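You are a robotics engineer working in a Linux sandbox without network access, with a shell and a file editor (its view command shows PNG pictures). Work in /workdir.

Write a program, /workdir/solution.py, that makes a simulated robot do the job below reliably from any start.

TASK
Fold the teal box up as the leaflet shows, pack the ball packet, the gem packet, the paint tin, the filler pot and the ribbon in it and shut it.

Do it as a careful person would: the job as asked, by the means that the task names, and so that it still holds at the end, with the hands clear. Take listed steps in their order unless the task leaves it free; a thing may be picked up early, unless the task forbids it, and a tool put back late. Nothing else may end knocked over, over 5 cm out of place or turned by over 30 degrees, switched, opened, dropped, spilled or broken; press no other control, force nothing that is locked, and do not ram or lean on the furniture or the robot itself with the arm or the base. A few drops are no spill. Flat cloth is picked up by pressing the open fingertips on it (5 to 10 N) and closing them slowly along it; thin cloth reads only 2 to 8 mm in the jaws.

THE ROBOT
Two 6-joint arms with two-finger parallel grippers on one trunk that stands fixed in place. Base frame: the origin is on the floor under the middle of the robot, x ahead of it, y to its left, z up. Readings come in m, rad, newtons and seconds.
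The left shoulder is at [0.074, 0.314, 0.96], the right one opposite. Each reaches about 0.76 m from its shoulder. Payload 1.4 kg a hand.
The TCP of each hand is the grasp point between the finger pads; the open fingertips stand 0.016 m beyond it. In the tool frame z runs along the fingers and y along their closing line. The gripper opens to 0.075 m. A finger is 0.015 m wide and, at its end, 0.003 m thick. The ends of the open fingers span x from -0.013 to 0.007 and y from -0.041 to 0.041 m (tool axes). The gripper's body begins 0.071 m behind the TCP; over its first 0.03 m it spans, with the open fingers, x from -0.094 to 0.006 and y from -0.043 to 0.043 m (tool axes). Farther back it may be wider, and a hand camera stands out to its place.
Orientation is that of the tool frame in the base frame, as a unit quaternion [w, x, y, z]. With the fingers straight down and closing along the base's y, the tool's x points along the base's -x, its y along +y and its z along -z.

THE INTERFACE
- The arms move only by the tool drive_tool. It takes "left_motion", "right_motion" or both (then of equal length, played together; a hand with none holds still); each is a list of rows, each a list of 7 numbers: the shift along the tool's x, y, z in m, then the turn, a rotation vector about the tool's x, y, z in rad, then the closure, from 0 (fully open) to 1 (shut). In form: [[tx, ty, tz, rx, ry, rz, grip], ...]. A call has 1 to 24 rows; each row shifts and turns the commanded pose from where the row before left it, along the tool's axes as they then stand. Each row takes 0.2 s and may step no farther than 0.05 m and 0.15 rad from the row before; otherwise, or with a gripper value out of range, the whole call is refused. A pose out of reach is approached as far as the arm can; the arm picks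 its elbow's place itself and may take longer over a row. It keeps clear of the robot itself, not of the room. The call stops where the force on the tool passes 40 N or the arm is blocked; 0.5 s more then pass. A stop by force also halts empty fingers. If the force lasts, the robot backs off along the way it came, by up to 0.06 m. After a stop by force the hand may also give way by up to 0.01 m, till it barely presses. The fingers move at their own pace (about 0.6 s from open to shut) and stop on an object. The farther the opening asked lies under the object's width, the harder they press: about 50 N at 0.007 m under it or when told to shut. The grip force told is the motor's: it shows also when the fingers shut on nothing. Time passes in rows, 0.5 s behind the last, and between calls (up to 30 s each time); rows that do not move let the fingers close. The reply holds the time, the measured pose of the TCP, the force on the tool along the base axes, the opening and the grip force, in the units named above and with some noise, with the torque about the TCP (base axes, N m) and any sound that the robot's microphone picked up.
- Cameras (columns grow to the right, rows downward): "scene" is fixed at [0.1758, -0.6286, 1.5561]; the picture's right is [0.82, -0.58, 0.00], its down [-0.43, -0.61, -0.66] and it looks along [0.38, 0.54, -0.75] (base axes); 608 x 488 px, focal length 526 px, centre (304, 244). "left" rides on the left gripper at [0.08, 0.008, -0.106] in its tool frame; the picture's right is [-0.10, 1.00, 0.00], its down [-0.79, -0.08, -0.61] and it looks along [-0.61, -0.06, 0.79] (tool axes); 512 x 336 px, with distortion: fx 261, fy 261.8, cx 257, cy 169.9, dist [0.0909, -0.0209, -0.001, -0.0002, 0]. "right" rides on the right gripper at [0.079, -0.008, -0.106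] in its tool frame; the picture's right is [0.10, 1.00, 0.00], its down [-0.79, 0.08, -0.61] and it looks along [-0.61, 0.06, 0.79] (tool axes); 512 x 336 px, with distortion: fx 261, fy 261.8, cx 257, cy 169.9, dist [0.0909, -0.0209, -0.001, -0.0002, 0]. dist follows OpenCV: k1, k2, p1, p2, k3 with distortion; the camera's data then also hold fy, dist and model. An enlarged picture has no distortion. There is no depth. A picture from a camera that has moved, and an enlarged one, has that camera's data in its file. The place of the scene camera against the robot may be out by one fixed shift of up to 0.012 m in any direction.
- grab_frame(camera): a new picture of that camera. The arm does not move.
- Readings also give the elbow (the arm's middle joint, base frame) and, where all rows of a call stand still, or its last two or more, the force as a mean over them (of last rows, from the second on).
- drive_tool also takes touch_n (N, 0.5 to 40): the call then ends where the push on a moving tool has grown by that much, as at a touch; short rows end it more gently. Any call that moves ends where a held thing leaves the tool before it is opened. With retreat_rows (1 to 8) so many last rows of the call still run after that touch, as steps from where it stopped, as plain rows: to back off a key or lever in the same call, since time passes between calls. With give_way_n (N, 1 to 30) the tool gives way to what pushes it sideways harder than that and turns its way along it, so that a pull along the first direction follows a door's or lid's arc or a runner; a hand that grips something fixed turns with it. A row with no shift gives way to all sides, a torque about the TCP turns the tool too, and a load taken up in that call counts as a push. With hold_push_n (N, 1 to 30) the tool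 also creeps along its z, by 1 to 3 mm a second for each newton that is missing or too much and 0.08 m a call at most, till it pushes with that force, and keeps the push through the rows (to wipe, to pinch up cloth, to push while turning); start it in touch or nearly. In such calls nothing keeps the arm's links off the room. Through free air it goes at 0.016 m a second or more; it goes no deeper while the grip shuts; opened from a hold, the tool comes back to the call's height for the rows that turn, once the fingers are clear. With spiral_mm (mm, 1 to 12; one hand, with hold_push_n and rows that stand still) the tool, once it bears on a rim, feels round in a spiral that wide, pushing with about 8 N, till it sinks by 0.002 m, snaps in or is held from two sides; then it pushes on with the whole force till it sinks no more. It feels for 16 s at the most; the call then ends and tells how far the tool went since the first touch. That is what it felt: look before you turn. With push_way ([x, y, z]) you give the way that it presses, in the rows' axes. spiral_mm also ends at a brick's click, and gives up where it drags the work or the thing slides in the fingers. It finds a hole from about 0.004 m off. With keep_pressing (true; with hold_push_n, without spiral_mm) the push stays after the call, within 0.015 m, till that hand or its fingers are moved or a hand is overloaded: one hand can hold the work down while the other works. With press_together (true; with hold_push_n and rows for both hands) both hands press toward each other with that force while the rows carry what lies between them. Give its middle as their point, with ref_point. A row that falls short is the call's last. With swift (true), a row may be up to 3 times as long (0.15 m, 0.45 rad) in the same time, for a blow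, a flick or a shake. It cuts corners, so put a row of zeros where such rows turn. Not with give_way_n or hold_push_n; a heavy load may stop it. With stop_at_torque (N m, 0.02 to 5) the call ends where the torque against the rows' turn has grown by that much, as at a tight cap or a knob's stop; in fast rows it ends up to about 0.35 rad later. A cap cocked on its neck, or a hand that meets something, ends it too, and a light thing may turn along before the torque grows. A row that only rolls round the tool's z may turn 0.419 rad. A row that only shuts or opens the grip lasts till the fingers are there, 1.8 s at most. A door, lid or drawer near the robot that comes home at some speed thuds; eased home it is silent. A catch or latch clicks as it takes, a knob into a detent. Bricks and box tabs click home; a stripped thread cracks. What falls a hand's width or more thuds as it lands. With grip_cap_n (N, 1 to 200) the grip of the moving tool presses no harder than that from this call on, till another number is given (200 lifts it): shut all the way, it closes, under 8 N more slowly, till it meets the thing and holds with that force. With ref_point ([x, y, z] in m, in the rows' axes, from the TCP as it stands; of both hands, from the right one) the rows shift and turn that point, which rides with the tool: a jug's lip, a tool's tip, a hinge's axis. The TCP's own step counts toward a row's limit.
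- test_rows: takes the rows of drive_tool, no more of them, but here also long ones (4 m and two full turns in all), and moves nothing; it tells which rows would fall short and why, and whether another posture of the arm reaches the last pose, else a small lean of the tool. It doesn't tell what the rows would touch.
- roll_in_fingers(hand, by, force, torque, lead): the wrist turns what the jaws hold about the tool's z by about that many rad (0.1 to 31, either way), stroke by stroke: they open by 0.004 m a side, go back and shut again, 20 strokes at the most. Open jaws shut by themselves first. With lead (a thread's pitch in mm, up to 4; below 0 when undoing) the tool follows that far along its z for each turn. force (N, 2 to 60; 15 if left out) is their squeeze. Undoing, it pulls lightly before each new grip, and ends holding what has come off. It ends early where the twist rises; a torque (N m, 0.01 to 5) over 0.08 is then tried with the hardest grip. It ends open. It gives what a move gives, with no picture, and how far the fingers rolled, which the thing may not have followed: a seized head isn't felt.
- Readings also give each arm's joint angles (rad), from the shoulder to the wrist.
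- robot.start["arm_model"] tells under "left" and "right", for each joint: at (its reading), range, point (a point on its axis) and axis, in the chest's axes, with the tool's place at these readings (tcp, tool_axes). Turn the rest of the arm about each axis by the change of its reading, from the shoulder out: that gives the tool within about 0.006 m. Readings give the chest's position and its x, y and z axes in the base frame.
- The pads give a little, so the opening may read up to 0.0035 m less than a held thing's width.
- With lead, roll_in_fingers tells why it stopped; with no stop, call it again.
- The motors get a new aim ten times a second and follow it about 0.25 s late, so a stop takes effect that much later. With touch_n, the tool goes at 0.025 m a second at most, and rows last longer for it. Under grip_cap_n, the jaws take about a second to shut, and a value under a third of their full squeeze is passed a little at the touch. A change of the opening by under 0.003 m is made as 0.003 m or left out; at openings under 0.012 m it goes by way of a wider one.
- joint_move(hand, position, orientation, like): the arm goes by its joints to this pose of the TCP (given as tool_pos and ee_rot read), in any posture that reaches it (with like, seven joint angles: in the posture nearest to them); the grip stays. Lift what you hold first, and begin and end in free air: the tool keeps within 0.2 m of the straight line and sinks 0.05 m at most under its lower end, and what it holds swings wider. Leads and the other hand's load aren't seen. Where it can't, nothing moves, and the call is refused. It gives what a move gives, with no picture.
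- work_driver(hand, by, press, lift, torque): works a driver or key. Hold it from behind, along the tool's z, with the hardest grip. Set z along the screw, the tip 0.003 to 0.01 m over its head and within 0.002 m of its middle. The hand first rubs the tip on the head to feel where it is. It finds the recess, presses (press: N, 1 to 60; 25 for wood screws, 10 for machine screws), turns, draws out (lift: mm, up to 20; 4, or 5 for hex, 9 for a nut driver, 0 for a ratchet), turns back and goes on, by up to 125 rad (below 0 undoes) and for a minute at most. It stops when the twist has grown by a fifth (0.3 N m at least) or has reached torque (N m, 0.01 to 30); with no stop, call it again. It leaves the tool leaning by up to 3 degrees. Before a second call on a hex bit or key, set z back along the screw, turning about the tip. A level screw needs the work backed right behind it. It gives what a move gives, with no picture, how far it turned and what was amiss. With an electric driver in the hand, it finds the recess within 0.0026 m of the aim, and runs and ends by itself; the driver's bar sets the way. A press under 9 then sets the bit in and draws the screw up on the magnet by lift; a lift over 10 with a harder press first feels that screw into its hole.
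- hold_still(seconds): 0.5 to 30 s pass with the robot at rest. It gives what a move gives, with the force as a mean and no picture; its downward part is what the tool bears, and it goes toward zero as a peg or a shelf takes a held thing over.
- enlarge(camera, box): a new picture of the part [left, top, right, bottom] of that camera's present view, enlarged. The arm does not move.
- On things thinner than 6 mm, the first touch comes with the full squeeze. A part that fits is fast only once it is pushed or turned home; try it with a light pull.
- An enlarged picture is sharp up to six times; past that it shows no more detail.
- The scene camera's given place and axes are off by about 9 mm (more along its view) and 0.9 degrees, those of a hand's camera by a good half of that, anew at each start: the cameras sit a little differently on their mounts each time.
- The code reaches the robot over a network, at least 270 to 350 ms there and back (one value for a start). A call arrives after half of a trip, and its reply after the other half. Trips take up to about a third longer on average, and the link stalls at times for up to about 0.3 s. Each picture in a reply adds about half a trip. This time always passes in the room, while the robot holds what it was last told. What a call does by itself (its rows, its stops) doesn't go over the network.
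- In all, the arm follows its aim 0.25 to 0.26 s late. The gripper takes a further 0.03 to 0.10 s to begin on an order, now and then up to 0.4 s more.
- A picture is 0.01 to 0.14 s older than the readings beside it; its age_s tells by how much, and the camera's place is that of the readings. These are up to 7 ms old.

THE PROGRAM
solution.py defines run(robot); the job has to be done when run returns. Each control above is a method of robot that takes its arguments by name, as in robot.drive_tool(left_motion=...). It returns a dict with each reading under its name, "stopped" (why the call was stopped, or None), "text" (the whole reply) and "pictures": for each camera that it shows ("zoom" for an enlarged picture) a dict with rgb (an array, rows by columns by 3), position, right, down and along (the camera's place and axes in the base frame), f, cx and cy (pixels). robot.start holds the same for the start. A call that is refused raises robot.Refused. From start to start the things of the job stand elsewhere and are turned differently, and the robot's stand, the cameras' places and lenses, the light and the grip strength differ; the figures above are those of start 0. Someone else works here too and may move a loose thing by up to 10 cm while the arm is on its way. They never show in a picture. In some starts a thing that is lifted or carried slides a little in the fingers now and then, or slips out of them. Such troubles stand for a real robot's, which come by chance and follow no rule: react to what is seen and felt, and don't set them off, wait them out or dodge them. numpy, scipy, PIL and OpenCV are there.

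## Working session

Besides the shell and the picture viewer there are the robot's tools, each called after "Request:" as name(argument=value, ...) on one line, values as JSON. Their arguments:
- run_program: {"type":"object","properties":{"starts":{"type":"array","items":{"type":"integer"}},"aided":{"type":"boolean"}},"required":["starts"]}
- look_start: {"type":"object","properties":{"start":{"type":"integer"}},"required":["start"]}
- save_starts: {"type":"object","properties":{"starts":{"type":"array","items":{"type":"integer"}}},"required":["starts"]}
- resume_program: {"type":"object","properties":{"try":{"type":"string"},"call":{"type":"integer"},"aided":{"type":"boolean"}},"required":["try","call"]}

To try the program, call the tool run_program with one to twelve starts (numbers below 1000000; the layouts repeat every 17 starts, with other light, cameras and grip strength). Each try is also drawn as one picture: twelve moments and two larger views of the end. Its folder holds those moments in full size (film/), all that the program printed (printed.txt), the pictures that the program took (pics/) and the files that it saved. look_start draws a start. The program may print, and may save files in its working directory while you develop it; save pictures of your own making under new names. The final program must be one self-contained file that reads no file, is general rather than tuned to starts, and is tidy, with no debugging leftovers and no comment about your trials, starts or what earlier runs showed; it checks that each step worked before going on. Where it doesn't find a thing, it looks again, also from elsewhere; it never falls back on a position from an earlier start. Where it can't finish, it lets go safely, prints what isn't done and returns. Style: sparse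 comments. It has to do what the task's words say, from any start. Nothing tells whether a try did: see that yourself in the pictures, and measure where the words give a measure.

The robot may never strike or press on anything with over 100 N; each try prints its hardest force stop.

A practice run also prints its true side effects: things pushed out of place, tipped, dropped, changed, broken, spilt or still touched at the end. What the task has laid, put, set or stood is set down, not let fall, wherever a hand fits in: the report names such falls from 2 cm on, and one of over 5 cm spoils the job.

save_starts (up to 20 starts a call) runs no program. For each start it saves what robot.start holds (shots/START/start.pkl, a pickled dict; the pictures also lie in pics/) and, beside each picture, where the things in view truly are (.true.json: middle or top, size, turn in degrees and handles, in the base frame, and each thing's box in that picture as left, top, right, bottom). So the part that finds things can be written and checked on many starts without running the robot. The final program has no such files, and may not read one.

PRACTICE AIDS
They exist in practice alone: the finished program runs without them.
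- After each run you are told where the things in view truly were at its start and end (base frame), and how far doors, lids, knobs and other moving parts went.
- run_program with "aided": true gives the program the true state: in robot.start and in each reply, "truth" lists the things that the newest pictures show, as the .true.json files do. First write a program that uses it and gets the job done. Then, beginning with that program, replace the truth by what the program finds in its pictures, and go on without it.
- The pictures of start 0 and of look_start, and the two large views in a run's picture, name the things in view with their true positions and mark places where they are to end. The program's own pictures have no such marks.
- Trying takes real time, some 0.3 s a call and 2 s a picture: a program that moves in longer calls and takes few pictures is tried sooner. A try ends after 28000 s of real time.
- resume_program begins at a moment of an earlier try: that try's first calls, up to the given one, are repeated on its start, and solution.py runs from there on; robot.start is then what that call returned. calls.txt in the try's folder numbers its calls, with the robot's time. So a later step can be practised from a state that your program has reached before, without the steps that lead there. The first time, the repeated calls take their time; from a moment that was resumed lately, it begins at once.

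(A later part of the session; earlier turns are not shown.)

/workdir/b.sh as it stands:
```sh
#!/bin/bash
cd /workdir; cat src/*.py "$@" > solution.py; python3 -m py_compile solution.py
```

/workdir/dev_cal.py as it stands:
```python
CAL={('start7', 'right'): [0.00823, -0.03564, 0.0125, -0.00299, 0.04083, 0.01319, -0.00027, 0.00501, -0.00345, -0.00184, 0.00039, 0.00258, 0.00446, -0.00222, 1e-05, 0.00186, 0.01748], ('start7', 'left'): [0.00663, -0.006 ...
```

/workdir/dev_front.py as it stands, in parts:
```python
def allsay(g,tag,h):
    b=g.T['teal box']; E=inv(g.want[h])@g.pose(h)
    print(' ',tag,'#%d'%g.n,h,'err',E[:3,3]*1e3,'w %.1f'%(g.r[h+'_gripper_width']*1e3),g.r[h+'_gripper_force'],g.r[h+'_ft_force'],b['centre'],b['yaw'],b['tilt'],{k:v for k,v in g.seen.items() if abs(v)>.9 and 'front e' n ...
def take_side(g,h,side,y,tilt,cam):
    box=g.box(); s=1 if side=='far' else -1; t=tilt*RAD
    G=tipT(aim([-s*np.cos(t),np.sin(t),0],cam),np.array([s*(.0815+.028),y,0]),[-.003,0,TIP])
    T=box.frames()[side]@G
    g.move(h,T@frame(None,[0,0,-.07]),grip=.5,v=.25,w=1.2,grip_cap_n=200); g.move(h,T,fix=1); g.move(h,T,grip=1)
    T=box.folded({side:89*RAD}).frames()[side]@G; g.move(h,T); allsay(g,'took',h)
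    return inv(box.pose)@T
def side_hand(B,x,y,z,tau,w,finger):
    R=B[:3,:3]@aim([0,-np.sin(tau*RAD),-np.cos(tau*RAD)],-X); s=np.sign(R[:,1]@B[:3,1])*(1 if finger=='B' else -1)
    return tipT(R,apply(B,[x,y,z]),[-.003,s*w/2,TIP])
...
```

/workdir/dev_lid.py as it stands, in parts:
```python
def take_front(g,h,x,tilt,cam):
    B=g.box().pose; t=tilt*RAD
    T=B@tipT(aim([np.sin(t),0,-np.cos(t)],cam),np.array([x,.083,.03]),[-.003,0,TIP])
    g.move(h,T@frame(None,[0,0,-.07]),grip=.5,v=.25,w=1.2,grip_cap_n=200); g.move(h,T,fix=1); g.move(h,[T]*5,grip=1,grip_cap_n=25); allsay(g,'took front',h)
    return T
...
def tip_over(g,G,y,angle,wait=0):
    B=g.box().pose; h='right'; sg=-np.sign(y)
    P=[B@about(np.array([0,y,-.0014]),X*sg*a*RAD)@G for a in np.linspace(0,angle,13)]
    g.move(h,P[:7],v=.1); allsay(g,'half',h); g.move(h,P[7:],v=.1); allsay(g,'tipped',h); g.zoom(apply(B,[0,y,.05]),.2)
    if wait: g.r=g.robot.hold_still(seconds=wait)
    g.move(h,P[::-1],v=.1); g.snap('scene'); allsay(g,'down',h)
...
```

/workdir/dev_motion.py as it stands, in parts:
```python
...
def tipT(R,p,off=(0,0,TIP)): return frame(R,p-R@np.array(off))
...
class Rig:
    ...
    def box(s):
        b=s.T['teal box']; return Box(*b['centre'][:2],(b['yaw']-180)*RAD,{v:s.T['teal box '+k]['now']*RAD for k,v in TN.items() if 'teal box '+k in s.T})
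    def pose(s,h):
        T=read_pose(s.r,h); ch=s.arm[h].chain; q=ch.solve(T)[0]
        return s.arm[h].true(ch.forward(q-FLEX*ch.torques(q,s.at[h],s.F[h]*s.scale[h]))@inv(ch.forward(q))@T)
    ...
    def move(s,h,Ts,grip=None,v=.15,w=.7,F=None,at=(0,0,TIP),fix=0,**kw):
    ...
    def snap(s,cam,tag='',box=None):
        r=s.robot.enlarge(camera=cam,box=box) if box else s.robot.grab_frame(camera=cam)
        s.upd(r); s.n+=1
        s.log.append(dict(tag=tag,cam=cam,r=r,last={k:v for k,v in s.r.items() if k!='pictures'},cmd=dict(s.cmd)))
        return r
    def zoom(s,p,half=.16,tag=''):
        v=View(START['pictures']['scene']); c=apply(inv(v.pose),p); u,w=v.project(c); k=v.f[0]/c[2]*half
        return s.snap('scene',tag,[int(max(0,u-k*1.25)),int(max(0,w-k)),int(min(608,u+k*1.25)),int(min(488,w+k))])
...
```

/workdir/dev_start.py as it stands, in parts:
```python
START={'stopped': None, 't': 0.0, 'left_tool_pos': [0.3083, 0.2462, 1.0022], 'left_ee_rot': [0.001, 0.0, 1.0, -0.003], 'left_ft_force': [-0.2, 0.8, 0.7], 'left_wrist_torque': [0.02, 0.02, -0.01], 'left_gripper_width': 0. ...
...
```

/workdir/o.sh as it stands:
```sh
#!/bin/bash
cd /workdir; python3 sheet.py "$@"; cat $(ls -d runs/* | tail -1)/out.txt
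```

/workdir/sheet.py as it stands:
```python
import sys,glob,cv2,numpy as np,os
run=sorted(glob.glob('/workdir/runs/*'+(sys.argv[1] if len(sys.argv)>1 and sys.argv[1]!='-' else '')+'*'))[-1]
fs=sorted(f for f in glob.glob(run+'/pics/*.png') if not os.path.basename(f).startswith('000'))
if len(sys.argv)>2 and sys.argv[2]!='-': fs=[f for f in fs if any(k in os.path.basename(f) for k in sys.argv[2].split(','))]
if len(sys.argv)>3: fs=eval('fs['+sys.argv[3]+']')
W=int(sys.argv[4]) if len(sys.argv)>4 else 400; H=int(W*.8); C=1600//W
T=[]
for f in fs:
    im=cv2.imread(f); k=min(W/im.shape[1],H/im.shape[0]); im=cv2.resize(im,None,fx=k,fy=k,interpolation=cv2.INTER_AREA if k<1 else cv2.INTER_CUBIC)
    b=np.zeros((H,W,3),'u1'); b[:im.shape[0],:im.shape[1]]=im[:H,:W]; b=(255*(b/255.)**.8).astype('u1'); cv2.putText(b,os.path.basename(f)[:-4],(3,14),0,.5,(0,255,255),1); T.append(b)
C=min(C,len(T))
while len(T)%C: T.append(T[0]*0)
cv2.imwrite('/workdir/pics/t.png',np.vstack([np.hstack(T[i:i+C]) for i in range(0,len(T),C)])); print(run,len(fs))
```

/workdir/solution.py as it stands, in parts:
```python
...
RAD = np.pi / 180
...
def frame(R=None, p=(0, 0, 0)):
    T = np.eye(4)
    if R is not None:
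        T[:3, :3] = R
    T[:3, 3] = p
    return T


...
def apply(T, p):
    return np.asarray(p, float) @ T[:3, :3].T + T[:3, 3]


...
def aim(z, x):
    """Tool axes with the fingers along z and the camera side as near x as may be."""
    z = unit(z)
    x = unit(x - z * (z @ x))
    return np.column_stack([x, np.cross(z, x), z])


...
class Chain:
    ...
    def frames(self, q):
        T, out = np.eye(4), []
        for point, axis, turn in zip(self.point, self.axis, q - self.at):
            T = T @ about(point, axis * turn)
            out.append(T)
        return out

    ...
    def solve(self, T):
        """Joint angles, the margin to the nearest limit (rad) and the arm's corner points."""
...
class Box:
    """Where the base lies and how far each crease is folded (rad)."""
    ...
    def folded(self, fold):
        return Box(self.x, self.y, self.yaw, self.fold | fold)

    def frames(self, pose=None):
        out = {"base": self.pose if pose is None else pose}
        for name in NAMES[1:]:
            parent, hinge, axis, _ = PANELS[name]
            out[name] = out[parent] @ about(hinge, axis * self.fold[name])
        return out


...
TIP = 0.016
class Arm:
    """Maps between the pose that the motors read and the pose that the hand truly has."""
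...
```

```bash
cd /workdir
cat > dev_shut.py <<'E'
def lid_hand(box,a,b,t,depth=.022,off=0,w=.075):
    B=box.pose; F=box.folded(dict(back=a*RAD,lid=b*RAD)).frames()['lid']
    R=B[:3,:3]@aim([0,np.sin(t*RAD),-np.cos(t*RAD)],-X); s=-np.sign(R[:,1]@B[:3,1])
    if a+b<90-t: p=apply(F,[0,-.3024-.001,-.0014])+depth*R[:,2]
    else: p=apply(F,[0,-.3024+depth,-.0014])
    return tipT(R,p+s*off*R[:,1],[-.003,s*w/2,TIP])
def shut(g,TL):
    h='right'; box=g.box(); B=box.pose; a=box.fold['back']/RAD
    T=lid_hand(box,a,0,35,off=.015)
    g.move(h,[T@frame(None,[0,0,-.08])],grip=0,v=.25,w=1.2); g.move(h,T,v=.08,fix=1); allsay(g,'behind',h)
    for part in([(35,0,35),(45,0,35),(55,0,35)],[(65,0,35),(75,0,35),(88,0,35)],[(89,10,35),(89,20,35)]):
        g.move(h,[lid_hand(box,*p) for p in part],v=.08); allsay(g,str(part[-1]),h); g.zoom(apply(B,[0,0,.08]),.2)
    g.move('left',TL,grip=.6,grip_cap_n=200); g.move('left',TL@frame(None,[0,0,-.04]))
    R=B[:3,:3]@aim([0,-np.sin(.8),-np.cos(.8)],-X)
    g.move('left',tipT(R,apply(B,[0,.12,.07])),grip=1); g.move('left',tipT(R,apply(B,[0,.094,.025])),fix=1); allsay(g,'fence','left')
    for part,F in(([(89,35,30),(89,50,25)],0),([(89,60,20),(89,68,20)],0),([(89,76,15)],0),([(89,83,10)],0),([(90,90,10)],2),([(90,90,10)]*2,8),([(90,90,10)]*2,20)):
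        g.move(h,[lid_hand(box,*p) for p in part],v=.05,F=-F*Z); allsay(g,str(part[-1]),h); g.zoom(apply(B,[0,0,.04]),.15)
    g.r=g.robot.hold_still(seconds=8)
    T=lid_hand(box,90,90,10); g.move(h,T); g.move(h,frame(None,Z*.12)@T); g.zoom(apply(B,[0,0,.08]),.18); allsay(g,'off',h)
    g.r=g.robot.hold_still(seconds=20); g.zoom(apply(B,[0,0,.08]),.18); allsay(g,'later',h)
E
cat > exp.py <<'E'
@quiet
def run(robot):
    g=Rig(robot); g.snap('scene'); h='right'
    g.move(h,frame(None,Z*.04)@g.want[h])
    G=take_side(g,h,'near',0.,-22,-Y)
    g.move(h,Box(.42,-.08,0).pose@G,v=.05,fix=1); g.snap('scene')
    tip_over(g,G,-.0865,88); T=g.want[h]; g.move(h,T,grip=.6); g.move(h,T@frame(None,[0,0,-.07])); g.snap('scene'); allsay(g,'rest',h)
    g.move(h,[tipT(aim(-Z,-X),np.array([.35,-.2,.93])),tipT(aim(-Z,-X),np.array([.38,-.38,.95]))],v=.2); g.snap('scene')
    TL=take_front(g,'left',0,0,-X); g.snap('scene')
    shut(g,TL)
E
./b.sh dev_cal.py dev_start.py dev_motion.py dev_front.py dev_lid.py dev_shut.py exp.py
cat > /tmp/chk.py <<'E'
exec(open('/workdir/solution.py').read())
A=Arm(START,'right'); box=Box(.42,-.08,0)
for p in [(25,0,35),(55,0,35),(88,0,35),(89,20,35),(89,50,25),(90,90,10)]:
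    T=lid_hand(box,*p); q,m,_=A.chain.solve(T); print(p,T[:3,3]*1e3,q/RAD,round(m,2), round(A.chain.solve(T@frame(None,[0,0,-.08]))[1],2))
for p in ([.35,-.2,.93],[.38,-.38,.95]): print(A.chain.solve(tipT(aim(-Z,-X),np.array(p)))[1])
E
python3 /tmp/chk.py; tail -3 runs/042_start7/calls.txt
```

```text
(25, 0, 35) [ 417.  -329.5  848.4] [-17.3  43.4  82.4  65.9  56.8 -20.8] 0.38 0.04
(55, 0, 35) [ 417.  -257.3  934. ] [-7.5 32.6 80.  72.7 55.3 -9.1] 0.27 -0.1
(88, 0, 35) [ 417.  -153.1  969.7] [ 7.3 28.5 78.1 68.3 55.3  8.9] 0.34 -0.02
(89, 20, 35) [ 417.  -101.4  962.7] [14.4 29.5 78.4 62.3 56.3 17.4] 0.45 0.11
(89, 50, 25) [417.  -34.9 918.3] [25.9 37.5 72.7 58.3 67.7 28.2] 0.52 0.23
(90, 90, 10) [417.    8.4 818.3] [34.9 54.8 61.9 57.5 81.8 35.3] 0.53 0.29
0.3083325005884596
0.196444166982078
714 1388.6 s drive_tool
715 1389.0 s grab_frame
716 1390.4 s hold_still
```

Request:
resume_program(try="042_start7", call=716, aided=true)

```text
start 7: the program ran to its end; ended at 1393 s after 3 calls; force stops 0; side effects: none; picture: runs/046_start7/film.png
truly, at the start (base frame, m): teal box middle [0.4, -0.177, 0.741], turned 173.0 degrees; ball packet middle [0.422, 0.274, 0.758], turned 70.0 degrees; teal box inside top [0.4, -0.179, 0.743], turned 173.0 degrees; gem packet middle [0.511, 0.283, 0.757], turned 70.0 degrees; paint tin middle [0.561, 0.179, 0.758], turned 70.0 degrees; filler pot middle [0.589, 0.254, 0.758], turned 70.0 degrees; ribbon middle [0.483, 0.208, 0.757], turned 70.0 degrees; teal box right front ear middle [0.306, -0.053, 0.741], turned to -0.0 degrees (shut 90.0, open 0.0); teal box right side middle [0.292, -0.165, 0.741], turned to -0.0 degrees (shut 90.0, open 0.0); teal box front wall middle [0.413, -0.065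, 0.741], turned to -0.0 degrees (shut 90.0, open 0.0); teal box wall top middle [0.417, -0.035, 0.741], turned to -0.0 degrees (shut 90.0, open 0.0); teal box inner wall middle [0.42, -0.006, 0.741], turned to -0.0 degrees (shut 90.0, open 0.0); supplies board middle [0.486, 0.25, 0.758], turned 70.0 degrees; teal box right back ear middle [0.279, -0.276, 0.741], turned to 0.0 degrees (shut 90.0, open 0.0); teal box back wall middle [0.386, -0.29, 0.741], turned to -0.0 degrees (shut 90.0, open 0.0); teal box left front ear middle [0.52, -0.078, 0.741], turned to -0.0 degrees (shut 90.0, open 0.0)
truly, at the end (base frame, m): teal box middle [0.37, -0.087, 0.742], turned -173.0 degrees; ball packet middle [0.422, 0.274, 0.758], turned 70.0 degrees; teal box inside top [0.37, -0.088, 0.743], turned -173.0 degrees; gem packet middle [0.511, 0.283, 0.757], turned 70.0 degrees; paint tin middle [0.561, 0.179, 0.758], turned 70.0 degrees; filler pot middle [0.589, 0.254, 0.758], turned 70.0 degrees; ribbon middle [0.483, 0.208, 0.757], turned 70.0 degrees; teal box right lid wing middle [0.318, -0.319, 0.762], turned to 85.7 degrees (shut 90.0, open 0.0); teal box lid flap middle [0.404, -0.386, 0.763], turned to 93.1 degrees (shut 90.0, open 0.0); teal box lid middle [0.395, -0.306, 0.741], turned to 0.0 degrees (shut 90.0, open 0.0); teal box right back ear middle [0.327, -0.176, 0.768], turned to 87.9 degrees (shut 90.0, open 0.0); teal box left lid wing middle [0.472, -0.301, 0.762], turned to 91.7 degrees (shut 90.0, open 0.0); teal box back wall middle [0.383, -0.199, 0.742], turned to -0.0 degrees (shut 90.0, open 0.0); supplies board middle [0.486, 0.25, 0.758], turned 70.0 degrees; teal box wall top middle [0.36, -0.004, 0.795], turned to 81.1 degrees (shut 90.0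, open 0.0); teal box front wall middle [0.36, 0.0, 0.768], turned to 89.5 degrees (shut 90.0, open 0.0)
truly, parts that move: teal box right front ear turns from 90 (shut) to 0 (open) degrees: -0 at the start, -0 to -0 on the way, -0 at the end; teal box right side turns from 90 (shut) to 0 (open) degrees: -0 at the start, -0 to -0 on the way, -0 at the end; teal box front wall turns from 90 (shut) to 0 (open) degrees: -0 at the start, -0 to 89.5 on the way, 89.5 at the end; teal box wall top turns from 90 (shut) to 0 (open) degrees: -0 at the start, -0 to 81.1 on the way, 81.1 at the end; teal box inner wall turns from 90 (shut) to 0 (open) degrees: -0 at the start, -0 to -0 on the way, -0 at the end; teal box right back ear turns from 90 (shut) to 0 (open) degrees: 0 at the start, 0 to 87.9 on the way, 87.9 at the end; teal box back wall turns from 90 (shut) to 0 (open) degrees: -0 at the start, -0 to -0 on the way, -0 at the end; teal box left front ear turns from 90 (shut) to 0 (open) degrees: -0 at the start, -0 to -0 on the way, -0 at the end
```

```bash
cd /workdir; cat runs/046_start7/out.txt
```

```text
margin right -0.19
Traceback (most recent call last):
  File "solution.py", line 404, in run
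    try: f(robot)
         ~^^^^^^^
  File "solution.py", line 519, in run
    G=take_side(g,h,'near',0.,-22,-Y)
  File "solution.py", line 415, in take_side
    g.move(h,T@frame(None,[0,0,-.07]),grip=.5,v=.25,w=1.2,grip_cap_n=200); g.move(h,T,fix=1); g.move(h,T,grip=1)
    ~~~~~~^^^^^^^^^^^^^^^^^^^^^^^^^^^^^^^^^^^^^^^^^^^^^^^^^^^^^^^^^^^^^^^
  File "solution.py", line 378, in move
    s.r=s.robot.drive_tool(**{h+'_motion':rows},**kw); s.upd(s.r); s.n+=1
        ~~~~~~~~~~~~~~~~~~^^^^^^^^^^^^^^^^^^^^^^^^^^^
Refused: row 11 steps farther than a row can; nothing moved
```

```bash
cd /workdir; sed -i 's|    g.move(h,frame(None,Z\*.04)@g.want\[h\])|    g.move(h,tipT(aim(-Z,-Y),np.array([.33,-.25,.85])))|' exp.py; sed -i 's|g.move(h,T@frame(None,\[0,0,-.07\]),grip=.5,v=.25,w=1.2,grip_cap_n=200); g.move(h,T,fix=1); g.move(h,T,grip=1)$|g.move(h,T@frame(None,[0,0,-.045]),grip=.5,v=.25,w=1.2,grip_cap_n=200); g.move(h,T,fix=1); g.move(h,T,grip=1)|' dev_front.py; sed -i 's|g.move(h,T@frame(None,\[0,0,-.07\])); g.snap|g.move(h,T@frame(None,[0,0,-.045])); g.snap|' exp.py; ./b.sh dev_cal.py dev_start.py dev_motion.py dev_front.py dev_lid.py dev_shut.py exp.py; cat exp.py
```

```text
@quiet
def run(robot):
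    g=Rig(robot); g.snap('scene'); h='right'
    g.move(h,tipT(aim(-Z,-Y),np.array([.33,-.25,.85])))
    G=take_side(g,h,'near',0.,-22,-Y)
    g.move(h,Box(.42,-.08,0).pose@G,v=.05,fix=1); g.snap('scene')
    tip_over(g,G,-.0865,88); T=g.want[h]; g.move(h,T,grip=.6); g.move(h,T@frame(None,[0,0,-.045])); g.snap('scene'); allsay(g,'rest',h)
    g.move(h,[tipT(aim(-Z,-X),np.array([.35,-.2,.93])),tipT(aim(-Z,-X),np.array([.38,-.38,.95]))],v=.2); g.snap('scene')
    TL=take_front(g,'left',0,0,-X); g.snap('scene')
    shut(g,TL)
```

Request:
resume_program(try="042_start7", call=716, aided=true)

```text
start 7: the program ran to its end; ended at 1498 s after 59 calls; force stops 0; side effects: none; picture: runs/047_start7/film.png
truly, at the start (base frame, m): teal box middle [0.4, -0.177, 0.741], turned 173.0 degrees; ball packet middle [0.422, 0.274, 0.758], turned 70.0 degrees; teal box inside top [0.4, -0.179, 0.743], turned 173.0 degrees; gem packet middle [0.511, 0.283, 0.757], turned 70.0 degrees; paint tin middle [0.561, 0.179, 0.758], turned 70.0 degrees; filler pot middle [0.589, 0.254, 0.758], turned 70.0 degrees; ribbon middle [0.483, 0.208, 0.757], turned 70.0 degrees; teal box right front ear middle [0.306, -0.053, 0.741], turned to -0.0 degrees (shut 90.0, open 0.0); teal box right side middle [0.292, -0.165, 0.741], turned to -0.0 degrees (shut 90.0, open 0.0); teal box front wall middle [0.413, -0.065, 0.741], turned to -0.0 degrees (shut 90.0, open 0.0); teal box wall top middle [0.417, -0.035, 0.741], turned to -0.0 degrees (shut 90.0, open 0.0); teal box inner wall middle [0.42, -0.006, 0.741], turned to -0.0 degrees (shut 90.0, open 0.0); supplies board middle [0.486, 0.25, 0.758], turned 70.0 degrees; teal box right back ear middle [0.279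, -0.276, 0.741], turned to 0.0 degrees (shut 90.0, open 0.0); teal box back wall middle [0.386, -0.29, 0.741], turned to -0.0 degrees (shut 90.0, open 0.0); teal box left front ear middle [0.52, -0.078, 0.741], turned to -0.0 degrees (shut 90.0, open 0.0)
truly, at the end (base frame, m): teal box middle [0.414, 0.075, 0.741], turned 177.0 degrees; ball packet middle [0.422, 0.274, 0.758], turned 70.0 degrees; teal box inside top [0.414, 0.073, 0.743], turned 177.0 degrees; gem packet middle [0.511, 0.284, 0.757], turned 70.0 degrees; filler pot middle [0.589, 0.255, 0.758], turned 70.0 degrees; ribbon middle [0.483, 0.209, 0.757], turned 70.0 degrees; teal box left back ear middle [0.462, -0.011, 0.769], turned to 88.8 degrees (shut 90.0, open 0.0); teal box back wall middle [0.408, -0.036, 0.75], turned to 19.7 degrees (shut 90.0, open 0.0); teal box right back ear middle [0.357, -0.006, 0.768], turned to 88.5 degrees (shut 90.0, open 0.0); teal box left side middle [0.496, 0.071, 0.768], turned to 88.7 degrees (shut 90.0, open 0.0); teal box right side middle [0.332, 0.079, 0.768], turned to 89.6 degrees (shut 90.0, open 0.0); teal box inner wall middle [0.418, 0.155, 0.769], turned to 98.8 degrees (shut 90.0, open 0.0); teal box wall top middle [0.418, 0.158, 0.795], turned to 80.3 degrees (shut 90.0, open 0.0); teal box front wall middle [0.418, 0.162, 0.768], turned to 89.5 degrees (shut 90.0, open 0.0); teal box lid middle [0.403, -0.139, 0.785], turned to -1.4 degrees (shut 90.0, open 0.0); teal box left lid wing middle [0.479, -0.139, 0.806], turned to 91.5 degrees (shut 90.0, open 0.0)
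truly, parts that move: teal box right front ear turns from 90 (shut) to 0 (open) degrees: -0 at the start, -0 to -0 on the way, -0 at the end; teal box right side turns from 90 (shut) to 0 (open) degrees: -0 at the start, -0 to 89.7 on the way, 89.6 at the end; teal box front wall turns from 90 (shut) to 0 (open) degrees: -0 at the start, -0 to 89.6 on the way, 89.5 at the end; teal box wall top turns from 90 (shut) to 0 (open) degrees: -0 at the start, -0 to 81.2 on the way, 80.3 at the end; teal box inner wall turns from 90 (shut) to 0 (open) degrees: -0 at the start, -0 to 99.2 on the way, 98.8 at the end; teal box right back ear turns from 90 (shut) to 0 (open) degrees: 0 at the start, 0 to 89.2 on the way, 88.5 at the end; teal box back wall turns from 90 (shut) to 0 (open) degrees: -0 at the start, -0 to 90.5 on the way, 19.7 at the end; teal box left front ear turns from 90 (shut) to 0 (open) degrees: -0 at the start, -0 to 89.6 on the way, 89.6 at the end
```

```bash
cd /workdir; ./o.sh - zoom : 400
```

```text
/workdir/runs/047_start7 13
  took #7 right err [0.9 1.6 1.7] w 2.2 53.1 [-0.8, -2.5, 0.8] [0.367, -0.086, 0.742] -173.0 0 {'near back ear': 87.9, 'inner': 98.1, 'top': 81.1, 'front': 89.5, 'near wing': 85.7}
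  half #11 right err [ 0.7 -3.3 -1.7] w 2.2 53.3 [2.9, 2.0, 0.0] [0.423, -0.105, 0.806] 179.0 43 {'near back ear': 87.7, 'inner': 98.1, 'top': 81.1, 'front': 89.5, 'back': 37.7, 'far back ear': 88.0, 'near wing': 85.7}
  tipped #12 right err [-0.7 -5.6 -1.5] w 2.2 53.0 [-1.9, 1.8, 1.4] [0.425, -0.168, 0.833] 179.0 89 {'near back ear': 89.2, 'inner': 98.1, 'top': 81.1, 'near wing': 85.7, 'front': 89.5, 'back': 83.8, 'lid': 5.2, 'far back ear': 89.1}
  down #15 right err [ 0.2 -0.8 -0.3] w 2.2 53.1 [-2.9, -4.0, 2.0] [0.419, -0.075, 0.743] 180.0 1 {'near back ear': 87.5, 'inner': 98.1, 'top': 81.1, 'front': 89.5, 'back': 27.5, 'far back ear': 87.7, 'near wing': 85.7}
  rest #18 right err [ 1.7 -0.5  5.5] w 30.2 0.1 [-2.3, -3.5, -0.4] [0.419, -0.075, 0.741] 180.0 0 {'top': 81.1, 'near back ear': 87.5, 'inner': 98.1, 'front': 89.5, 'back': 27.0, 'far back ear': 87.7}
  took front #24 left err [1.8 1.3 1.4] w 9.0 25.2 [-1.0, 1.0, 0.3] [0.42, -0.077, 0.742] -179.0 0 {'top': 81.2, 'inner': 99.2, 'front': 89.6, 'flap': 93.1, 'near back ear': 87.5, 'far back ear': 87.7, 'near wing': 85.6}
margin right -0.04
  ! right hand out of reach, approached as far as the arm can: row 5 (row 5: joint 4 at its end (1 is at the shoulder); short by 0.006 m and 0.052 rad)
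  behind #28 right err [ 0.2 -0.5 -0.6] w 75.0 0.1 [-3.7, 1.6, 0.4] [0.42, -0.077, 0.742] -179.0 0 {'top': 81.2, 'flap': 93.1, 'inner': 99.2, 'front': 89.6, 'lid': -1.0, 'far wing': 91.6, 'near wing': 85.6}
  (55, 0, 35) #29 right err [-0.8 -5.3  3.5] w 75.0 0.1 [2.7, -2.2, 0.3] [0.42, -0.077, 0.742] -179.0 0 {'top': 81.2, 'flap': 93.1, 'inner': 99.2, 'front': 89.6, 'lid': 2.0, 'far wing': 91.6, 'near wing': 85.6}
  (88, 0, 35) #31 right err [-0.8 -3.3  1.4] w 75.0 0.2 [-1.8, -1.1, -0.7] [0.42, -0.077, 0.742] -179.0 0 {'top': 81.2, 'flap': 93.1, 'inner': 99.2, 'front': 89.6, 'lid': 6.9, 'far wing': 91.6, 'near wing': 85.6}
  (89, 20, 35) #33 right err [ 0.1 -4.3 -3. ] w 75.0 0.1 [-1.2, -1.4, 0.7] [0.42, -0.077, 0.742] -179.0 0 {'top': 81.2, 'inner': 99.2, 'front': 89.6, 'flap': 93.1, 'lid': 14.5, 'far wing': 91.6, 'near wing': 85.6, 'back': 90.5}
  fence #39 left err [-0.3  0.7  0.6] w 0.0 40.7 [-0.1, 1.6, 1.8] [0.413, 0.075, 0.741] 177.0 0 {'far back ear': 88.8, 'back': 37.1, 'near back ear': 88.5, 'flap': 93.4, 'inner': 98.8, 'top': 80.3, 'front': 89.5, 'far wing': 91.5}
  (89, 50, 25) #40 right err [ 2.  -0.  -3.1] w 75.0 0.0 [-3.4, -1.6, -0.2] [0.413, 0.075, 0.741] 177.0 0 {'far back ear': 88.8, 'back': 37.1, 'near back ear': 88.5, 'inner': 98.8, 'far wing': 91.5, 'top': 80.3, 'front': 89.5}
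  (89, 68, 20) #42 right err [-1.2  1.  -5.7] w 75.0 0.0 [3.2, 1.7, 1.8] [0.413, 0.075, 0.741] 177.0 0 {'far back ear': 88.8, 'back': 37.1, 'near back ear': 88.5, 'inner': 98.8, 'far wing': 91.5, 'top': 80.3}
  (89, 76, 15) #44 right err [-0.4  1.5 -3.3] w 75.0 0.0 [-2.2, -1.7, 0.4] [0.413, 0.075, 0.741] 177.0 0 {'far back ear': 88.8, 'back': 37.1, 'near back ear': 88.5, 'inner': 98.8, 'far wing': 91.5, 'top': 80.3, 'front': 89.5}
  (89, 83, 10) #46 right err [-0.4 -0.6 -6.3] w 75.0 0.1 [-7.9, -7.0, 0.3] [0.413, 0.075, 0.741] 177.0 0 {'far back ear': 88.8, 'back': 37.1, 'near back ear': 88.5, 'inner': 98.8, 'top': 80.3, 'far wing': 91.5, 'front': 89.5}
  (90, 90, 10) #48 right err [ -1.9  -2.7 -12.1] w 75.0 0.2 [1.3, -1.2, 2.6] [0.413, 0.075, 0.742] 177.0 0 {'far back ear': 88.8, 'back': 37.0, 'near back ear': 88.5, 'inner': 98.8, 'top': 80.3, 'far wing': 91.5, 'front': 89.5}
  (90, 90, 10) #50 right err [ -2.5 -12.8   5.2] w 75.0 0.0 [1.3, -1.3, 4.1] [0.413, 0.075, 0.743] 177.0 1 {'far back ear': 88.8, 'back': 36.9, 'near back ear': 88.5, 'inner': 98.8, 'far wing': 91.5, 'top': 80.3, 'front': 89.5}
  (90, 90, 10) #52 right err [ -2.1 -29.6  27.6] w 74.8 0.1 [1.9, -1.5, 9.6] [0.413, 0.075, 0.745] 177.0 2 {'back': 22.3, 'far back ear': 88.8, 'near back ear': 88.5, 'lid': -1.4, 'inner': 98.8, 'top': 80.3, 'front': 89.5, 'far wing': 91.5}
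margin right -0.05
  off #56 right err [-0.3 -3.4 -3.4] w 75.0 0.1 [4.2, 3.4, 1.6] [0.414, 0.075, 0.741] 177.0 0 {'far back ear': 88.8, 'back': 19.7, 'near back ear': 88.5, 'inner': 98.8, 'top': 80.3, 'front': 89.5, 'lid': -1.4}
  later #57 right err [ 0.  -2.3 -2.6] w 75.0 0.1 [-0.2, -0.8, -0.2] [0.414, 0.075, 0.741] 177.0 0 {'far back ear': 88.8, 'back': 19.7, 'near back ear': 88.5, 'inner': 98.8, 'top': 80.3, 'front': 89.5, 'lid': -1.4}
```

```bash
cd /workdir; sed -n '715,740p' runs/047_start7/calls.txt | tr '\n' ';'
cat >> dev_shut.py <<'E'
def steady(g,t=60,w=.012,press=10):
    h='left'; B=g.box().pose
    def H(y,z): return side_hand(B,0,y,z,t,w,'B')
    g.move(h,H(.13,.11),grip=1-w/.075,v=.25,w=1.2); g.move(h,H(.10,.051),fix=2)
    g.move(h,H(.084,.051),v=.03,fix=1); allsay(g,'touch',h)
    g.move(h,H(.084,.042),v=.03); g.move(h,H(.084,.044),F=-press*Z); allsay(g,'steady',h); g.zoom(apply(B,[0,.08,.04]),.1)
def shut(g):
    h='right'; box=g.box(); B=box.pose; a=box.fold['back']/RAD
    T=lid_hand(box,a,0,35,off=.015)
    g.move(h,[T@frame(None,[0,0,-.06])],grip=0,v=.25,w=1.2); g.move(h,T,v=.08,fix=1); allsay(g,'behind',h)
    for part in([(35,0,35),(45,0,35),(55,0,35)],[(65,0,35),(75,0,35),(88,0,35)],[(89,10,35),(89,20,35)]):
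        g.move(h,[lid_hand(box,*p) for p in part],v=.08); allsay(g,str(part[-1]),h); g.zoom(apply(B,[0,0,.08]),.2)
    for part,F in(([(89,35,30),(89,50,25)],0),([(89,60,20),(89,68,20)],0),([(89,76,15)],0),([(89,83,15)],0),([(90,90,15)],2),([(90,90,15)]*2,8),([(90,90,15)]*2,20)):
        g.move(h,[lid_hand(box,*p) for p in part],v=.05,F=-F*Z); g.zoom(apply(B,[0,0,.04]),.15); allsay(g,str(part[-1]),h)
    g.r=g.robot.hold_still(seconds=8)
    T=lid_hand(box,90,90,15); g.move(h,T); g.move(h,frame(None,Z*.09)@T); g.zoom(apply(B,[0,0,.08]),.18); allsay(g,'off',h)
    g.r=g.robot.hold_still(seconds=20); g.zoom(apply(B,[0,0,.08]),.18); allsay(g,'later',h)
E
cat > exp.py <<'E'
@quiet
def run(robot):
    g=Rig(robot); g.snap('scene'); h='right'
    g.move(h,[tipT(aim(-Z,-X),np.array([.35,-.2,.93])),tipT(aim(-Z,-X),np.array([.38,-.38,.93]))],v=.2); g.snap('scene')
    g.T['teal box back wall']=dict(now=27)
    steady(g); g.snap('scene')
    shut(g)
E
./b.sh dev_cal.py dev_start.py dev_motion.py dev_front.py dev_lid.py dev_shut.py exp.py
```

```text
715 1389.0 s grab_frame;716 1390.4 s hold_still;717 1390.8 s grab_frame;718 1392.4 s drive_tool;719 1394.2 s drive_tool;720 1395.5 s drive_tool;721 1396.5 s drive_tool;722 1397.9 s drive_tool;723 1399.0 s drive_tool;724 1401.0 s drive_tool;725 1402.0 s drive_tool;726 1402.4 s grab_frame;727 1404.8 s drive_tool;728 1406.8 s drive_tool;729 1407.2 s enlarge;730 1410.8 s drive_tool;731 1411.2 s grab_frame;732 1412.6 s drive_tool;733 1413.9 s drive_tool;734 1414.2 s grab_frame;735 1418.6 s drive_tool;736 1418.9 s grab_frame;737 1421.0 s drive_tool;738 1422.5 s drive_tool;739 1423.5 s drive_tool;740 1426.7 s drive_tool;
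```

Request:
resume_program(try="047_start7", call=734, aided=true)

```text
start 7: the program ran to its end; ended at 1494 s after 42 calls; force stops 0; side effects: kit box roll is still touched; picture: runs/048_start7/film.png
truly, at the start (base frame, m): teal box middle [0.4, -0.177, 0.741], turned 173.0 degrees; ball packet middle [0.422, 0.274, 0.758], turned 70.0 degrees; teal box inside top [0.4, -0.179, 0.743], turned 173.0 degrees; gem packet middle [0.511, 0.283, 0.757], turned 70.0 degrees; paint tin middle [0.561, 0.179, 0.758], turned 70.0 degrees; filler pot middle [0.589, 0.254, 0.758], turned 70.0 degrees; ribbon middle [0.483, 0.208, 0.757], turned 70.0 degrees; teal box right front ear middle [0.306, -0.053, 0.741], turned to -0.0 degrees (shut 90.0, open 0.0); teal box right side middle [0.292, -0.165, 0.741], turned to -0.0 degrees (shut 90.0, open 0.0); teal box front wall middle [0.413, -0.065, 0.741], turned to -0.0 degrees (shut 90.0, open 0.0); teal box wall top middle [0.417, -0.035, 0.741], turned to -0.0 degrees (shut 90.0, open 0.0); teal box inner wall middle [0.42, -0.006, 0.741], turned to -0.0 degrees (shut 90.0, open 0.0); supplies board middle [0.486, 0.25, 0.758], turned 70.0 degrees; teal box right back ear middle [0.279, -0.276, 0.741], turned to 0.0 degrees (shut 90.0, open 0.0); teal box back wall middle [0.386, -0.29, 0.741], turned to -0.0 degrees (shut 90.0, open 0.0); teal box left front ear middle [0.52, -0.078, 0.741], turned to -0.0 degrees (shut 90.0, open 0.0)
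truly, at the end (base frame, m): teal box middle [0.419, -0.083, 0.741], turned 180.0 degrees; ball packet middle [0.422, 0.274, 0.758], turned 70.0 degrees; teal box inside top [0.419, -0.085, 0.743], turned 180.0 degrees; gem packet middle [0.511, 0.283, 0.757], turned 70.0 degrees; paint tin middle [0.561, 0.179, 0.758], turned 70.0 degrees; filler pot middle [0.589, 0.254, 0.758], turned 70.0 degrees; ribbon middle [0.483, 0.208, 0.757], turned 70.0 degrees; teal box wall top middle [0.419, 0.0, 0.794], turned to 94.9 degrees (shut 90.0, open 0.0); teal box front wall middle [0.419, 0.004, 0.768], turned to 89.5 degrees (shut 90.0, open 0.0); teal box inner wall middle [0.419, -0.003, 0.768], turned to 84.3 degrees (shut 90.0, open 0.0); teal box left side middle [0.501, -0.083, 0.768], turned to 89.8 degrees (shut 90.0, open 0.0); teal box right side middle [0.337, -0.083, 0.768], turned to 89.8 degrees (shut 90.0, open 0.0); teal box lid flap middle [0.419, -0.184, 0.943], turned to 88.5 degrees (shut 90.0, open 0.0); teal box left back ear middle [0.471, -0.167, 0.768], turned to 88.8 degrees (shut 90.0, open 0.0); teal box right back ear middle [0.366, -0.167, 0.768], turned to 88.5 degrees (shut 90.0, open 0.0); teal box back wall middle [0.419, -0.188, 0.761], turned to 46.1 degrees (shut 90.0, open 0.0)
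truly, parts that move: teal box right front ear turns from 90 (shut) to 0 (open) degrees: -0 at the start, -0 to -0 on the way, -0 at the end; teal box right side turns from 90 (shut) to 0 (open) degrees: -0 at the start, -0 to 89.8 on the way, 89.8 at the end; teal box front wall turns from 90 (shut) to 0 (open) degrees: -0 at the start, -0 to 89.6 on the way, 89.5 at the end; teal box wall top turns from 90 (shut) to 0 (open) degrees: -0 at the start, -0 to 94.9 on the way, 94.9 at the end; teal box inner wall turns from 90 (shut) to 0 (open) degrees: -0 at the start, -0 to 98.1 on the way, 84.3 at the end; teal box right back ear turns from 90 (shut) to 0 (open) degrees: 0 at the start, 0 to 89.2 on the way, 88.5 at the end; teal box back wall turns from 90 (shut) to 0 (open) degrees: -0 at the start, -0 to 90.5 on the way, 46.1 at the end; teal box left front ear turns from 90 (shut) to 0 (open) degrees: -0 at the start, -0 to 89.9 on the way, 89.9 at the end
```

```bash
cd /workdir; ./o.sh - zoom : 400
```

```text
/workdir/runs/048_start7 13
  touch #9 left err [-2.7 -1.3  0.4] w 12.0 0.1 [1.0, 1.0, 1.0] [0.419, -0.081, 0.741] 180.0 0 {'top': 81.1, 'front': 89.5, 'inner': 98.1, 'flap': 93.1, 'near wing': 85.6, 'lid': -1.0, 'far back ear': 87.7}
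  steady #11 left err [-2.5  1.5  1.8] w 12.9 4.1 [-1.2, 1.3, 10.6] [0.419, -0.083, 0.741] 180.0 0 {'top': 81.1, 'front': 89.5, 'inner': 98.1, 'flap': 93.1, 'near wing': 85.6, 'lid': -1.0, 'far back ear': 87.7}
  behind #16 right err [ 0.5  2.1 -0.2] w 75.0 0.0 [-6.8, 3.0, -0.6] [0.419, -0.083, 0.741] 180.0 0 {'flap': 93.1, 'top': 81.1, 'front': 89.6, 'inner': 98.1, 'lid': -1.0, 'near wing': 85.6, 'far wing': 91.6}
  (55, 0, 35) #17 right err [-1.1 -1.6  3.8] w 75.0 0.0 [-0.2, -0.9, -0.7] [0.419, -0.083, 0.742] 180.0 0 {'flap': 93.1, 'top': 81.1, 'front': 89.6, 'inner': 98.1, 'lid': 2.2, 'far wing': 91.6, 'near wing': 85.6}
  (88, 0, 35) #19 right err [-1.  -1.4  1.1] w 75.0 0.1 [-5.7, -0.5, -3.2] [0.419, -0.083, 0.742] 180.0 0 {'flap': 93.1, 'top': 81.1, 'front': 89.6, 'inner': 98.1, 'lid': 6.9, 'far wing': 91.6, 'near wing': 85.6}
  (89, 20, 35) #21 right err [-3.   1.6 -3.9] w 75.0 0.1 [0.7, -1.1, 1.6] [0.419, -0.083, 0.742] 180.0 0 {'top': 81.1, 'flap': 93.1, 'front': 89.6, 'inner': 98.1, 'lid': 15.7, 'far wing': 91.6, 'near wing': 85.6}
  (89, 50, 25) #24 right err [-1.1  0.9 -2.7] w 75.0 0.1 [-3.4, -2.4, -0.2] [0.419, -0.083, 0.742] 180.0 0 {'top': 81.1, 'flap': 93.1, 'front': 89.5, 'inner': 98.1, 'lid': 46.3, 'far wing': 91.6, 'near wing': 86.8, 'back': 90.5}
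  (89, 68, 20) #26 right err [-1.   2.7 -5.5] w 75.0 0.2 [2.0, 0.5, 1.9] [0.419, -0.083, 0.742] 180.0 0 {'top': 81.1, 'front': 89.5, 'inner': 98.1, 'flap': 93.1, 'lid': 63.5, 'far wing': 91.6, 'near wing': 87.8, 'back': 90.5}
  (89, 76, 15) #28 right err [-1.   2.6 -3.9] w 75.0 0.0 [-3.6, -2.9, -0.1] [0.419, -0.083, 0.742] 180.0 0 {'top': 81.1, 'front': 89.6, 'flap': 93.1, 'inner': 98.1, 'lid': 72.5, 'far wing': 91.6, 'near wing': 87.9, 'back': 90.5}
  (89, 83, 15) #30 right err [ -0.9   3.8 -18.4] w 75.0 0.0 [-4.2, -5.0, 6.4] [0.419, -0.083, 0.741] 180.0 0 {'top': 81.1, 'flap': 93.1, 'front': 89.5, 'inner': 98.0, 'lid': 73.1, 'far wing': 91.6, 'near wing': 87.9, 'back': 90.5}
  (90, 90, 15) #32 right err [ -1.1   6.3 -37.3] w 75.0 0.0 [-5.6, -6.8, 13.2] [0.419, -0.083, 0.741] 180.0 0 {'top': 81.7, 'flap': 93.1, 'front': 89.5, 'inner': 97.4, 'lid': 73.1, 'far wing': 91.6, 'near wing': 87.9, 'back': 90.5}
  (90, 90, 15) #34 right err [ -1.9   3.3 -36.9] w 74.8 0.0 [0.8, -1.3, 21.5] [0.419, -0.083, 0.741] 180.0 0 {'top': 83.9, 'front': 89.4, 'flap': 87.8, 'inner': 95.3, 'lid': 77.9, 'far wing': 91.6, 'near wing': 87.9, 'back': 86.1}
  (90, 90, 15) #36 right err [  0.3   0.9 -31.4] w 74.5 0.0 [-2.3, -1.4, 30.1] [0.419, -0.083, 0.741] 180.0 0 {'top': 90.2, 'front': 89.4, 'flap': 87.9, 'inner': 89.1, 'lid': 78.1, 'near wing': 87.9, 'far wing': 91.6, 'back': 86.1}
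  off #39 right err [-2.7  0.7  0.5] w 75.0 0.0 [-8.9, -5.2, -2.7] [0.419, -0.083, 0.741] 180.0 0 {'top': 94.9, 'front': 89.5, 'inner': 84.3, 'flap': 88.5, 'far back ear': 88.8, 'near back ear': 88.5, 'far wing': 91.1}
  later #40 right err [-3.   2.1 -0.4] w 75.0 0.1 [-1.4, -1.2, -0.4] [0.419, -0.083, 0.741] 180.0 0 {'top': 94.9, 'front': 89.5, 'inner': 84.3, 'flap': 88.5, 'far back ear': 88.8, 'near back ear': 88.5, 'back': 46.1}
```

```bash
cd /workdir; cat >> dev_shut.py <<'E'
def steady(g,t=58,w=.026,press=8):
    h='left'; B=g.box().pose
    def H(y,z): return side_hand(B,0,y,z,t,w,'B')
    g.move(h,H(.13,.10),grip=1-w/.075,v=.25,w=1.2); g.move(h,H(.10,.042),fix=2)
    g.move(h,H(.087,.042),v=.03,fix=1); allsay(g,'touch',h)
    g.move(h,H(.087,.029),v=.03); g.move(h,H(.087,.031),F=-press*Z); allsay(g,'steady',h); g.zoom(apply(B,[0,.08,.04]),.1)
def shut(g):
    h='right'; box=g.box(); B=box.pose; a=box.fold['back']/RAD
    T=lid_hand(box,a,0,35,off=.015)
    g.move(h,[T@frame(None,[0,0,-.06])],grip=0,v=.25,w=1.2); g.move(h,T,v=.08,fix=1); allsay(g,'behind',h)
    for part in([(35,0,35),(45,0,35),(55,0,35),(65,0,35),(75,0,35),(88,0,35),(89,10,35),(89,20,35)],[(89,35,30),(89,50,25)]):
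        g.move(h,[lid_hand(box,*p) for p in part],v=.08); allsay(g,str(part[-1]),h)
    for part,F in(([(89,60,20),(89,68,20)],0),([(89,74,15)],0),([(89,78,15)],0),([(89,82,15)],0),(None,0),([(90,90,15)],2),([(90,90,15)]*2,8),([(90,90,15)]*2,20)):
        if part is None:
            T=g.want['left']; g.move('left',T); g.move('left',T@frame(None,[0,0,-.05])); continue
        g.move(h,[lid_hand(box,*p) for p in part],v=.05,F=-F*Z); g.zoom(apply(B,[0,0.04,.04]),.12); allsay(g,str(part[-1]),h)
    g.r=g.robot.hold_still(seconds=8)
    T=lid_hand(box,90,90,15); g.move(h,T); g.move(h,frame(None,Z*.09)@T); g.zoom(apply(B,[0,0,.08]),.18); allsay(g,'off',h)
    g.r=g.robot.hold_still(seconds=20); g.zoom(apply(B,[0,0,.08]),.18); allsay(g,'later',h)
E
./b.sh dev_cal.py dev_start.py dev_motion.py dev_front.py dev_lid.py dev_shut.py exp.py
```

```text
(no output)
```

Request:
resume_program(try="047_start7", call=734, aided=true)

```text
start 7: the program ran to its end; ended at 1495 s after 40 calls; force stops 0; side effects: none; picture: runs/049_start7/film.png
truly, at the start (base frame, m): teal box middle [0.4, -0.177, 0.741], turned 173.0 degrees; ball packet middle [0.422, 0.274, 0.758], turned 70.0 degrees; teal box inside top [0.4, -0.179, 0.743], turned 173.0 degrees; gem packet middle [0.511, 0.283, 0.757], turned 70.0 degrees; paint tin middle [0.561, 0.179, 0.758], turned 70.0 degrees; filler pot middle [0.589, 0.254, 0.758], turned 70.0 degrees; ribbon middle [0.483, 0.208, 0.757], turned 70.0 degrees; teal box right front ear middle [0.306, -0.053, 0.741], turned to -0.0 degrees (shut 90.0, open 0.0); teal box right side middle [0.292, -0.165, 0.741], turned to -0.0 degrees (shut 90.0, open 0.0); teal box front wall middle [0.413, -0.065, 0.741], turned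 to -0.0 degrees (shut 90.0, open 0.0); teal box wall top middle [0.417, -0.035, 0.741], turned to -0.0 degrees (shut 90.0, open 0.0); teal box inner wall middle [0.42, -0.006, 0.741], turned to -0.0 degrees (shut 90.0, open 0.0); supplies board middle [0.486, 0.25, 0.758], turned 70.0 degrees; teal box right back ear middle [0.279, -0.276, 0.741], turned to 0.0 degrees (shut 90.0, open 0.0); teal box back wall middle [0.386, -0.29, 0.741], turned to -0.0 degrees (shut 90.0, open 0.0); teal box left front ear middle [0.52, -0.078, 0.741], turned to -0.0 degrees (shut 90.0, open 0.0)
truly, at the end (base frame, m): teal box middle [0.423, -0.089, 0.742], turned 179.0 degrees; ball packet middle [0.422, 0.274, 0.758], turned 70.0 degrees; gem packet middle [0.511, 0.283, 0.757], turned 70.0 degrees; filler pot middle [0.589, 0.254, 0.758], turned 70.0 degrees; ribbon middle [0.483, 0.208, 0.757], turned 70.0 degrees; teal box lid flap middle [0.424, -0.032, 0.902], turned to 6.2 degrees (shut 90.0, open 0.0); teal box wall top middle [0.424, -0.005, 0.795], turned to 81.2 degrees (shut 90.0, open 0.0); teal box front wall middle [0.424, -0.002, 0.768], turned to 89.5 degrees (shut 90.0, open 0.0); teal box inner wall middle [0.424, -0.009, 0.769], turned to 97.9 degrees (shut 90.0, open 0.0); teal box lid middle [0.422, -0.116, 0.842], turned to 61.0 degrees (shut 90.0, open 0.0); teal box right side middle [0.341, -0.087, 0.768], turned to 89.6 degrees (shut 90.0, open 0.0); teal box left side middle [0.505, -0.09, 0.768], turned to 89.2 degrees (shut 90.0, open 0.0); teal box right lid wing middle [0.345, -0.1, 0.828], turned to 87.7 degrees (shut 90.0, open 0.0); teal box left lid wing middle [0.499, -0.103, 0.828], turned to 90.8 degrees (shut 90.0, open 0.0); teal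 box right back ear middle [0.369, -0.171, 0.768], turned to 89.1 degrees (shut 90.0, open 0.0); teal box back wall middle [0.421, -0.179, 0.768], turned to 82.6 degrees (shut 90.0, open 0.0)
truly, parts that move: teal box right front ear turns from 90 (shut) to 0 (open) degrees: -0 at the start, -0 to 89.6 on the way, 89.6 at the end; teal box right side turns from 90 (shut) to 0 (open) degrees: -0 at the start, -0 to 89.7 on the way, 89.6 at the end; teal box front wall turns from 90 (shut) to 0 (open) degrees: -0 at the start, -0 to 89.6 on the way, 89.5 at the end; teal box wall top turns from 90 (shut) to 0 (open) degrees: -0 at the start, -0 to 81.2 on the way, 81.2 at the end; teal box inner wall turns from 90 (shut) to 0 (open) degrees: -0 at the start, -0 to 98.1 on the way, 97.9 at the end; teal box right back ear turns from 90 (shut) to 0 (open) degrees: 0 at the start, 0 to 89.1 on the way, 89.1 at the end; teal box back wall turns from 90 (shut) to 0 (open) degrees: -0 at the start, -0 to 82.6 on the way, 82.6 at the end; teal box left front ear turns from 90 (shut) to 0 (open) degrees: -0 at the start, -0 to 89.8 on the way, 89.8 at the end
```

```bash
cd /workdir; ./o.sh - zoom : 400
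```

```text
/workdir/runs/049_start7 10
  touch #9 left err [-1.7  0.   0.7] w 26.0 0.2 [5.1, 0.2, -2.4] [0.419, -0.079, 0.742] 180.0 0 {'top': 81.1, 'front': 89.5, 'inner': 98.1, 'flap': 93.1, 'near wing': 85.7}
  steady #11 left err [-1.   3.2  1.3] w 26.6 3.3 [-1.2, 1.4, 9.4] [0.419, -0.079, 0.741] 180.0 0 {'top': 81.1, 'front': 89.5, 'inner': 98.1, 'flap': 93.1, 'near wing': 85.6}
  behind #16 right err [0.2 1.  0.7] w 75.0 0.1 [-6.4, 2.5, 0.7] [0.419, -0.079, 0.741] 180.0 0 {'flap': 93.1, 'top': 81.1, 'front': 89.5, 'inner': 98.1, 'far wing': 91.6, 'near wing': 85.6}
  (89, 20, 35) #17 right err [-0.   1.9 -1.8] w 75.0 0.0 [3.8, -1.2, 2.6] [0.419, -0.078, 0.753] 180.0 7 {'top': 81.1, 'flap': 93.1, 'front': 89.5, 'inner': 98.1, 'lid': 8.7, 'far wing': 91.6, 'near wing': 85.6}
  ! stopped in row 5 (left hand): the held thing left the tool; the commanded pose is now the measured one
  (89, 50, 25) #18 right err [0. 0. 0.] w 75.0 0.0 [0.1, -0.1, 1.1] [0.419, -0.076, 0.765] -180.0 16 {'top': 81.1, 'front': 89.6, 'inner': 98.1, 'flap': 93.7, 'lid': 29.5, 'near wing': 85.6, 'far wing': 91.6}
  (89, 68, 20) #20 right err [-0.7 -3.4 -5.4] w 75.0 0.1 [5.8, 1.1, 2.7] [0.419, -0.076, 0.765] -180.0 16 {'top': 81.1, 'front': 89.6, 'inner': 98.1, 'flap': 93.3, 'lid': 66.1, 'far wing': 91.6, 'near wing': 87.8}
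  (89, 74, 15) #22 right err [ -0.6  -5.6 -11.8] w 75.0 0.1 [3.3, -0.8, 3.9] [0.419, -0.076, 0.765] -180.0 15 {'top': 81.1, 'front': 89.6, 'inner': 98.1, 'flap': 96.7, 'lid': 69.8, 'far wing': 91.6, 'near wing': 87.8}
  (89, 78, 15) #24 right err [ -0.5  -5.9 -20.7] w 75.0 0.0 [0.4, -3.3, 6.9] [0.419, -0.076, 0.764] -180.0 15 {'top': 81.1, 'front': 89.6, 'inner': 98.1, 'flap': 96.7, 'lid': 69.8, 'far wing': 91.6, 'near wing': 87.8}
  (89, 82, 15) #26 right err [ -0.7  -6.5 -29.2] w 75.0 0.0 [3.4, -2.0, 11.5] [0.42, -0.075, 0.763] -179.0 14 {'top': 81.1, 'front': 89.5, 'inner': 98.1, 'flap': 96.4, 'lid': 69.8, 'far wing': 91.6, 'near wing': 87.8}
  ! stopped in row 2 (left hand): the held thing left the tool; the commanded pose is now the measured one
  (90, 90, 15) #30 right err [ -5.   -5.1 -38.9] w 75.0 0.0 [-1.3, -1.1, 7.2] [0.424, -0.064, 0.741] -180.0 0 {'top': 81.0, 'front': 89.5, 'flap': 75.8, 'inner': 98.1, 'lid': 73.6, 'near wing': 87.8, 'far wing': 91.6}
  (90, 90, 15) #32 right err [ -5.2 -27.4 -17. ] w 75.0 0.1 [-0.2, -2.6, 5.5] [0.423, -0.089, 0.741] 179.0 0 {'flap': 12.0, 'top': 81.0, 'front': 89.5, 'inner': 98.1, 'lid': 87.1, 'near wing': 88.0, 'far wing': 90.9}
  (90, 90, 15) #34 right err [ -5.4 -31.   -8. ] w 74.8 0.1 [3.9, 0.8, 15.9] [0.423, -0.091, 0.741] 179.0 0 {'top': 81.2, 'flap': -18.1, 'inner': 97.9, 'front': 89.5, 'lid': 91.8, 'near wing': 88.0, 'far wing': 90.9}
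  off #37 right err [ -2.5  -9.1 -16.4] w 75.0 0.0 [-7.6, -4.4, -3.1] [0.423, -0.089, 0.742] 179.0 0 {'flap': 6.2, 'top': 81.2, 'front': 89.5, 'inner': 97.9, 'lid': 61.0, 'near wing': 87.7, 'far wing': 90.8}
  later #38 right err [ -2.9  -7.8 -18.8] w 75.0 0.1 [0.5, -0.2, -0.7] [0.423, -0.089, 0.742] 179.0 0 {'flap': 6.2, 'top': 81.2, 'front': 89.5, 'inner': 97.9, 'lid': 61.0, 'near wing': 87.7, 'far wing': 90.8}
```

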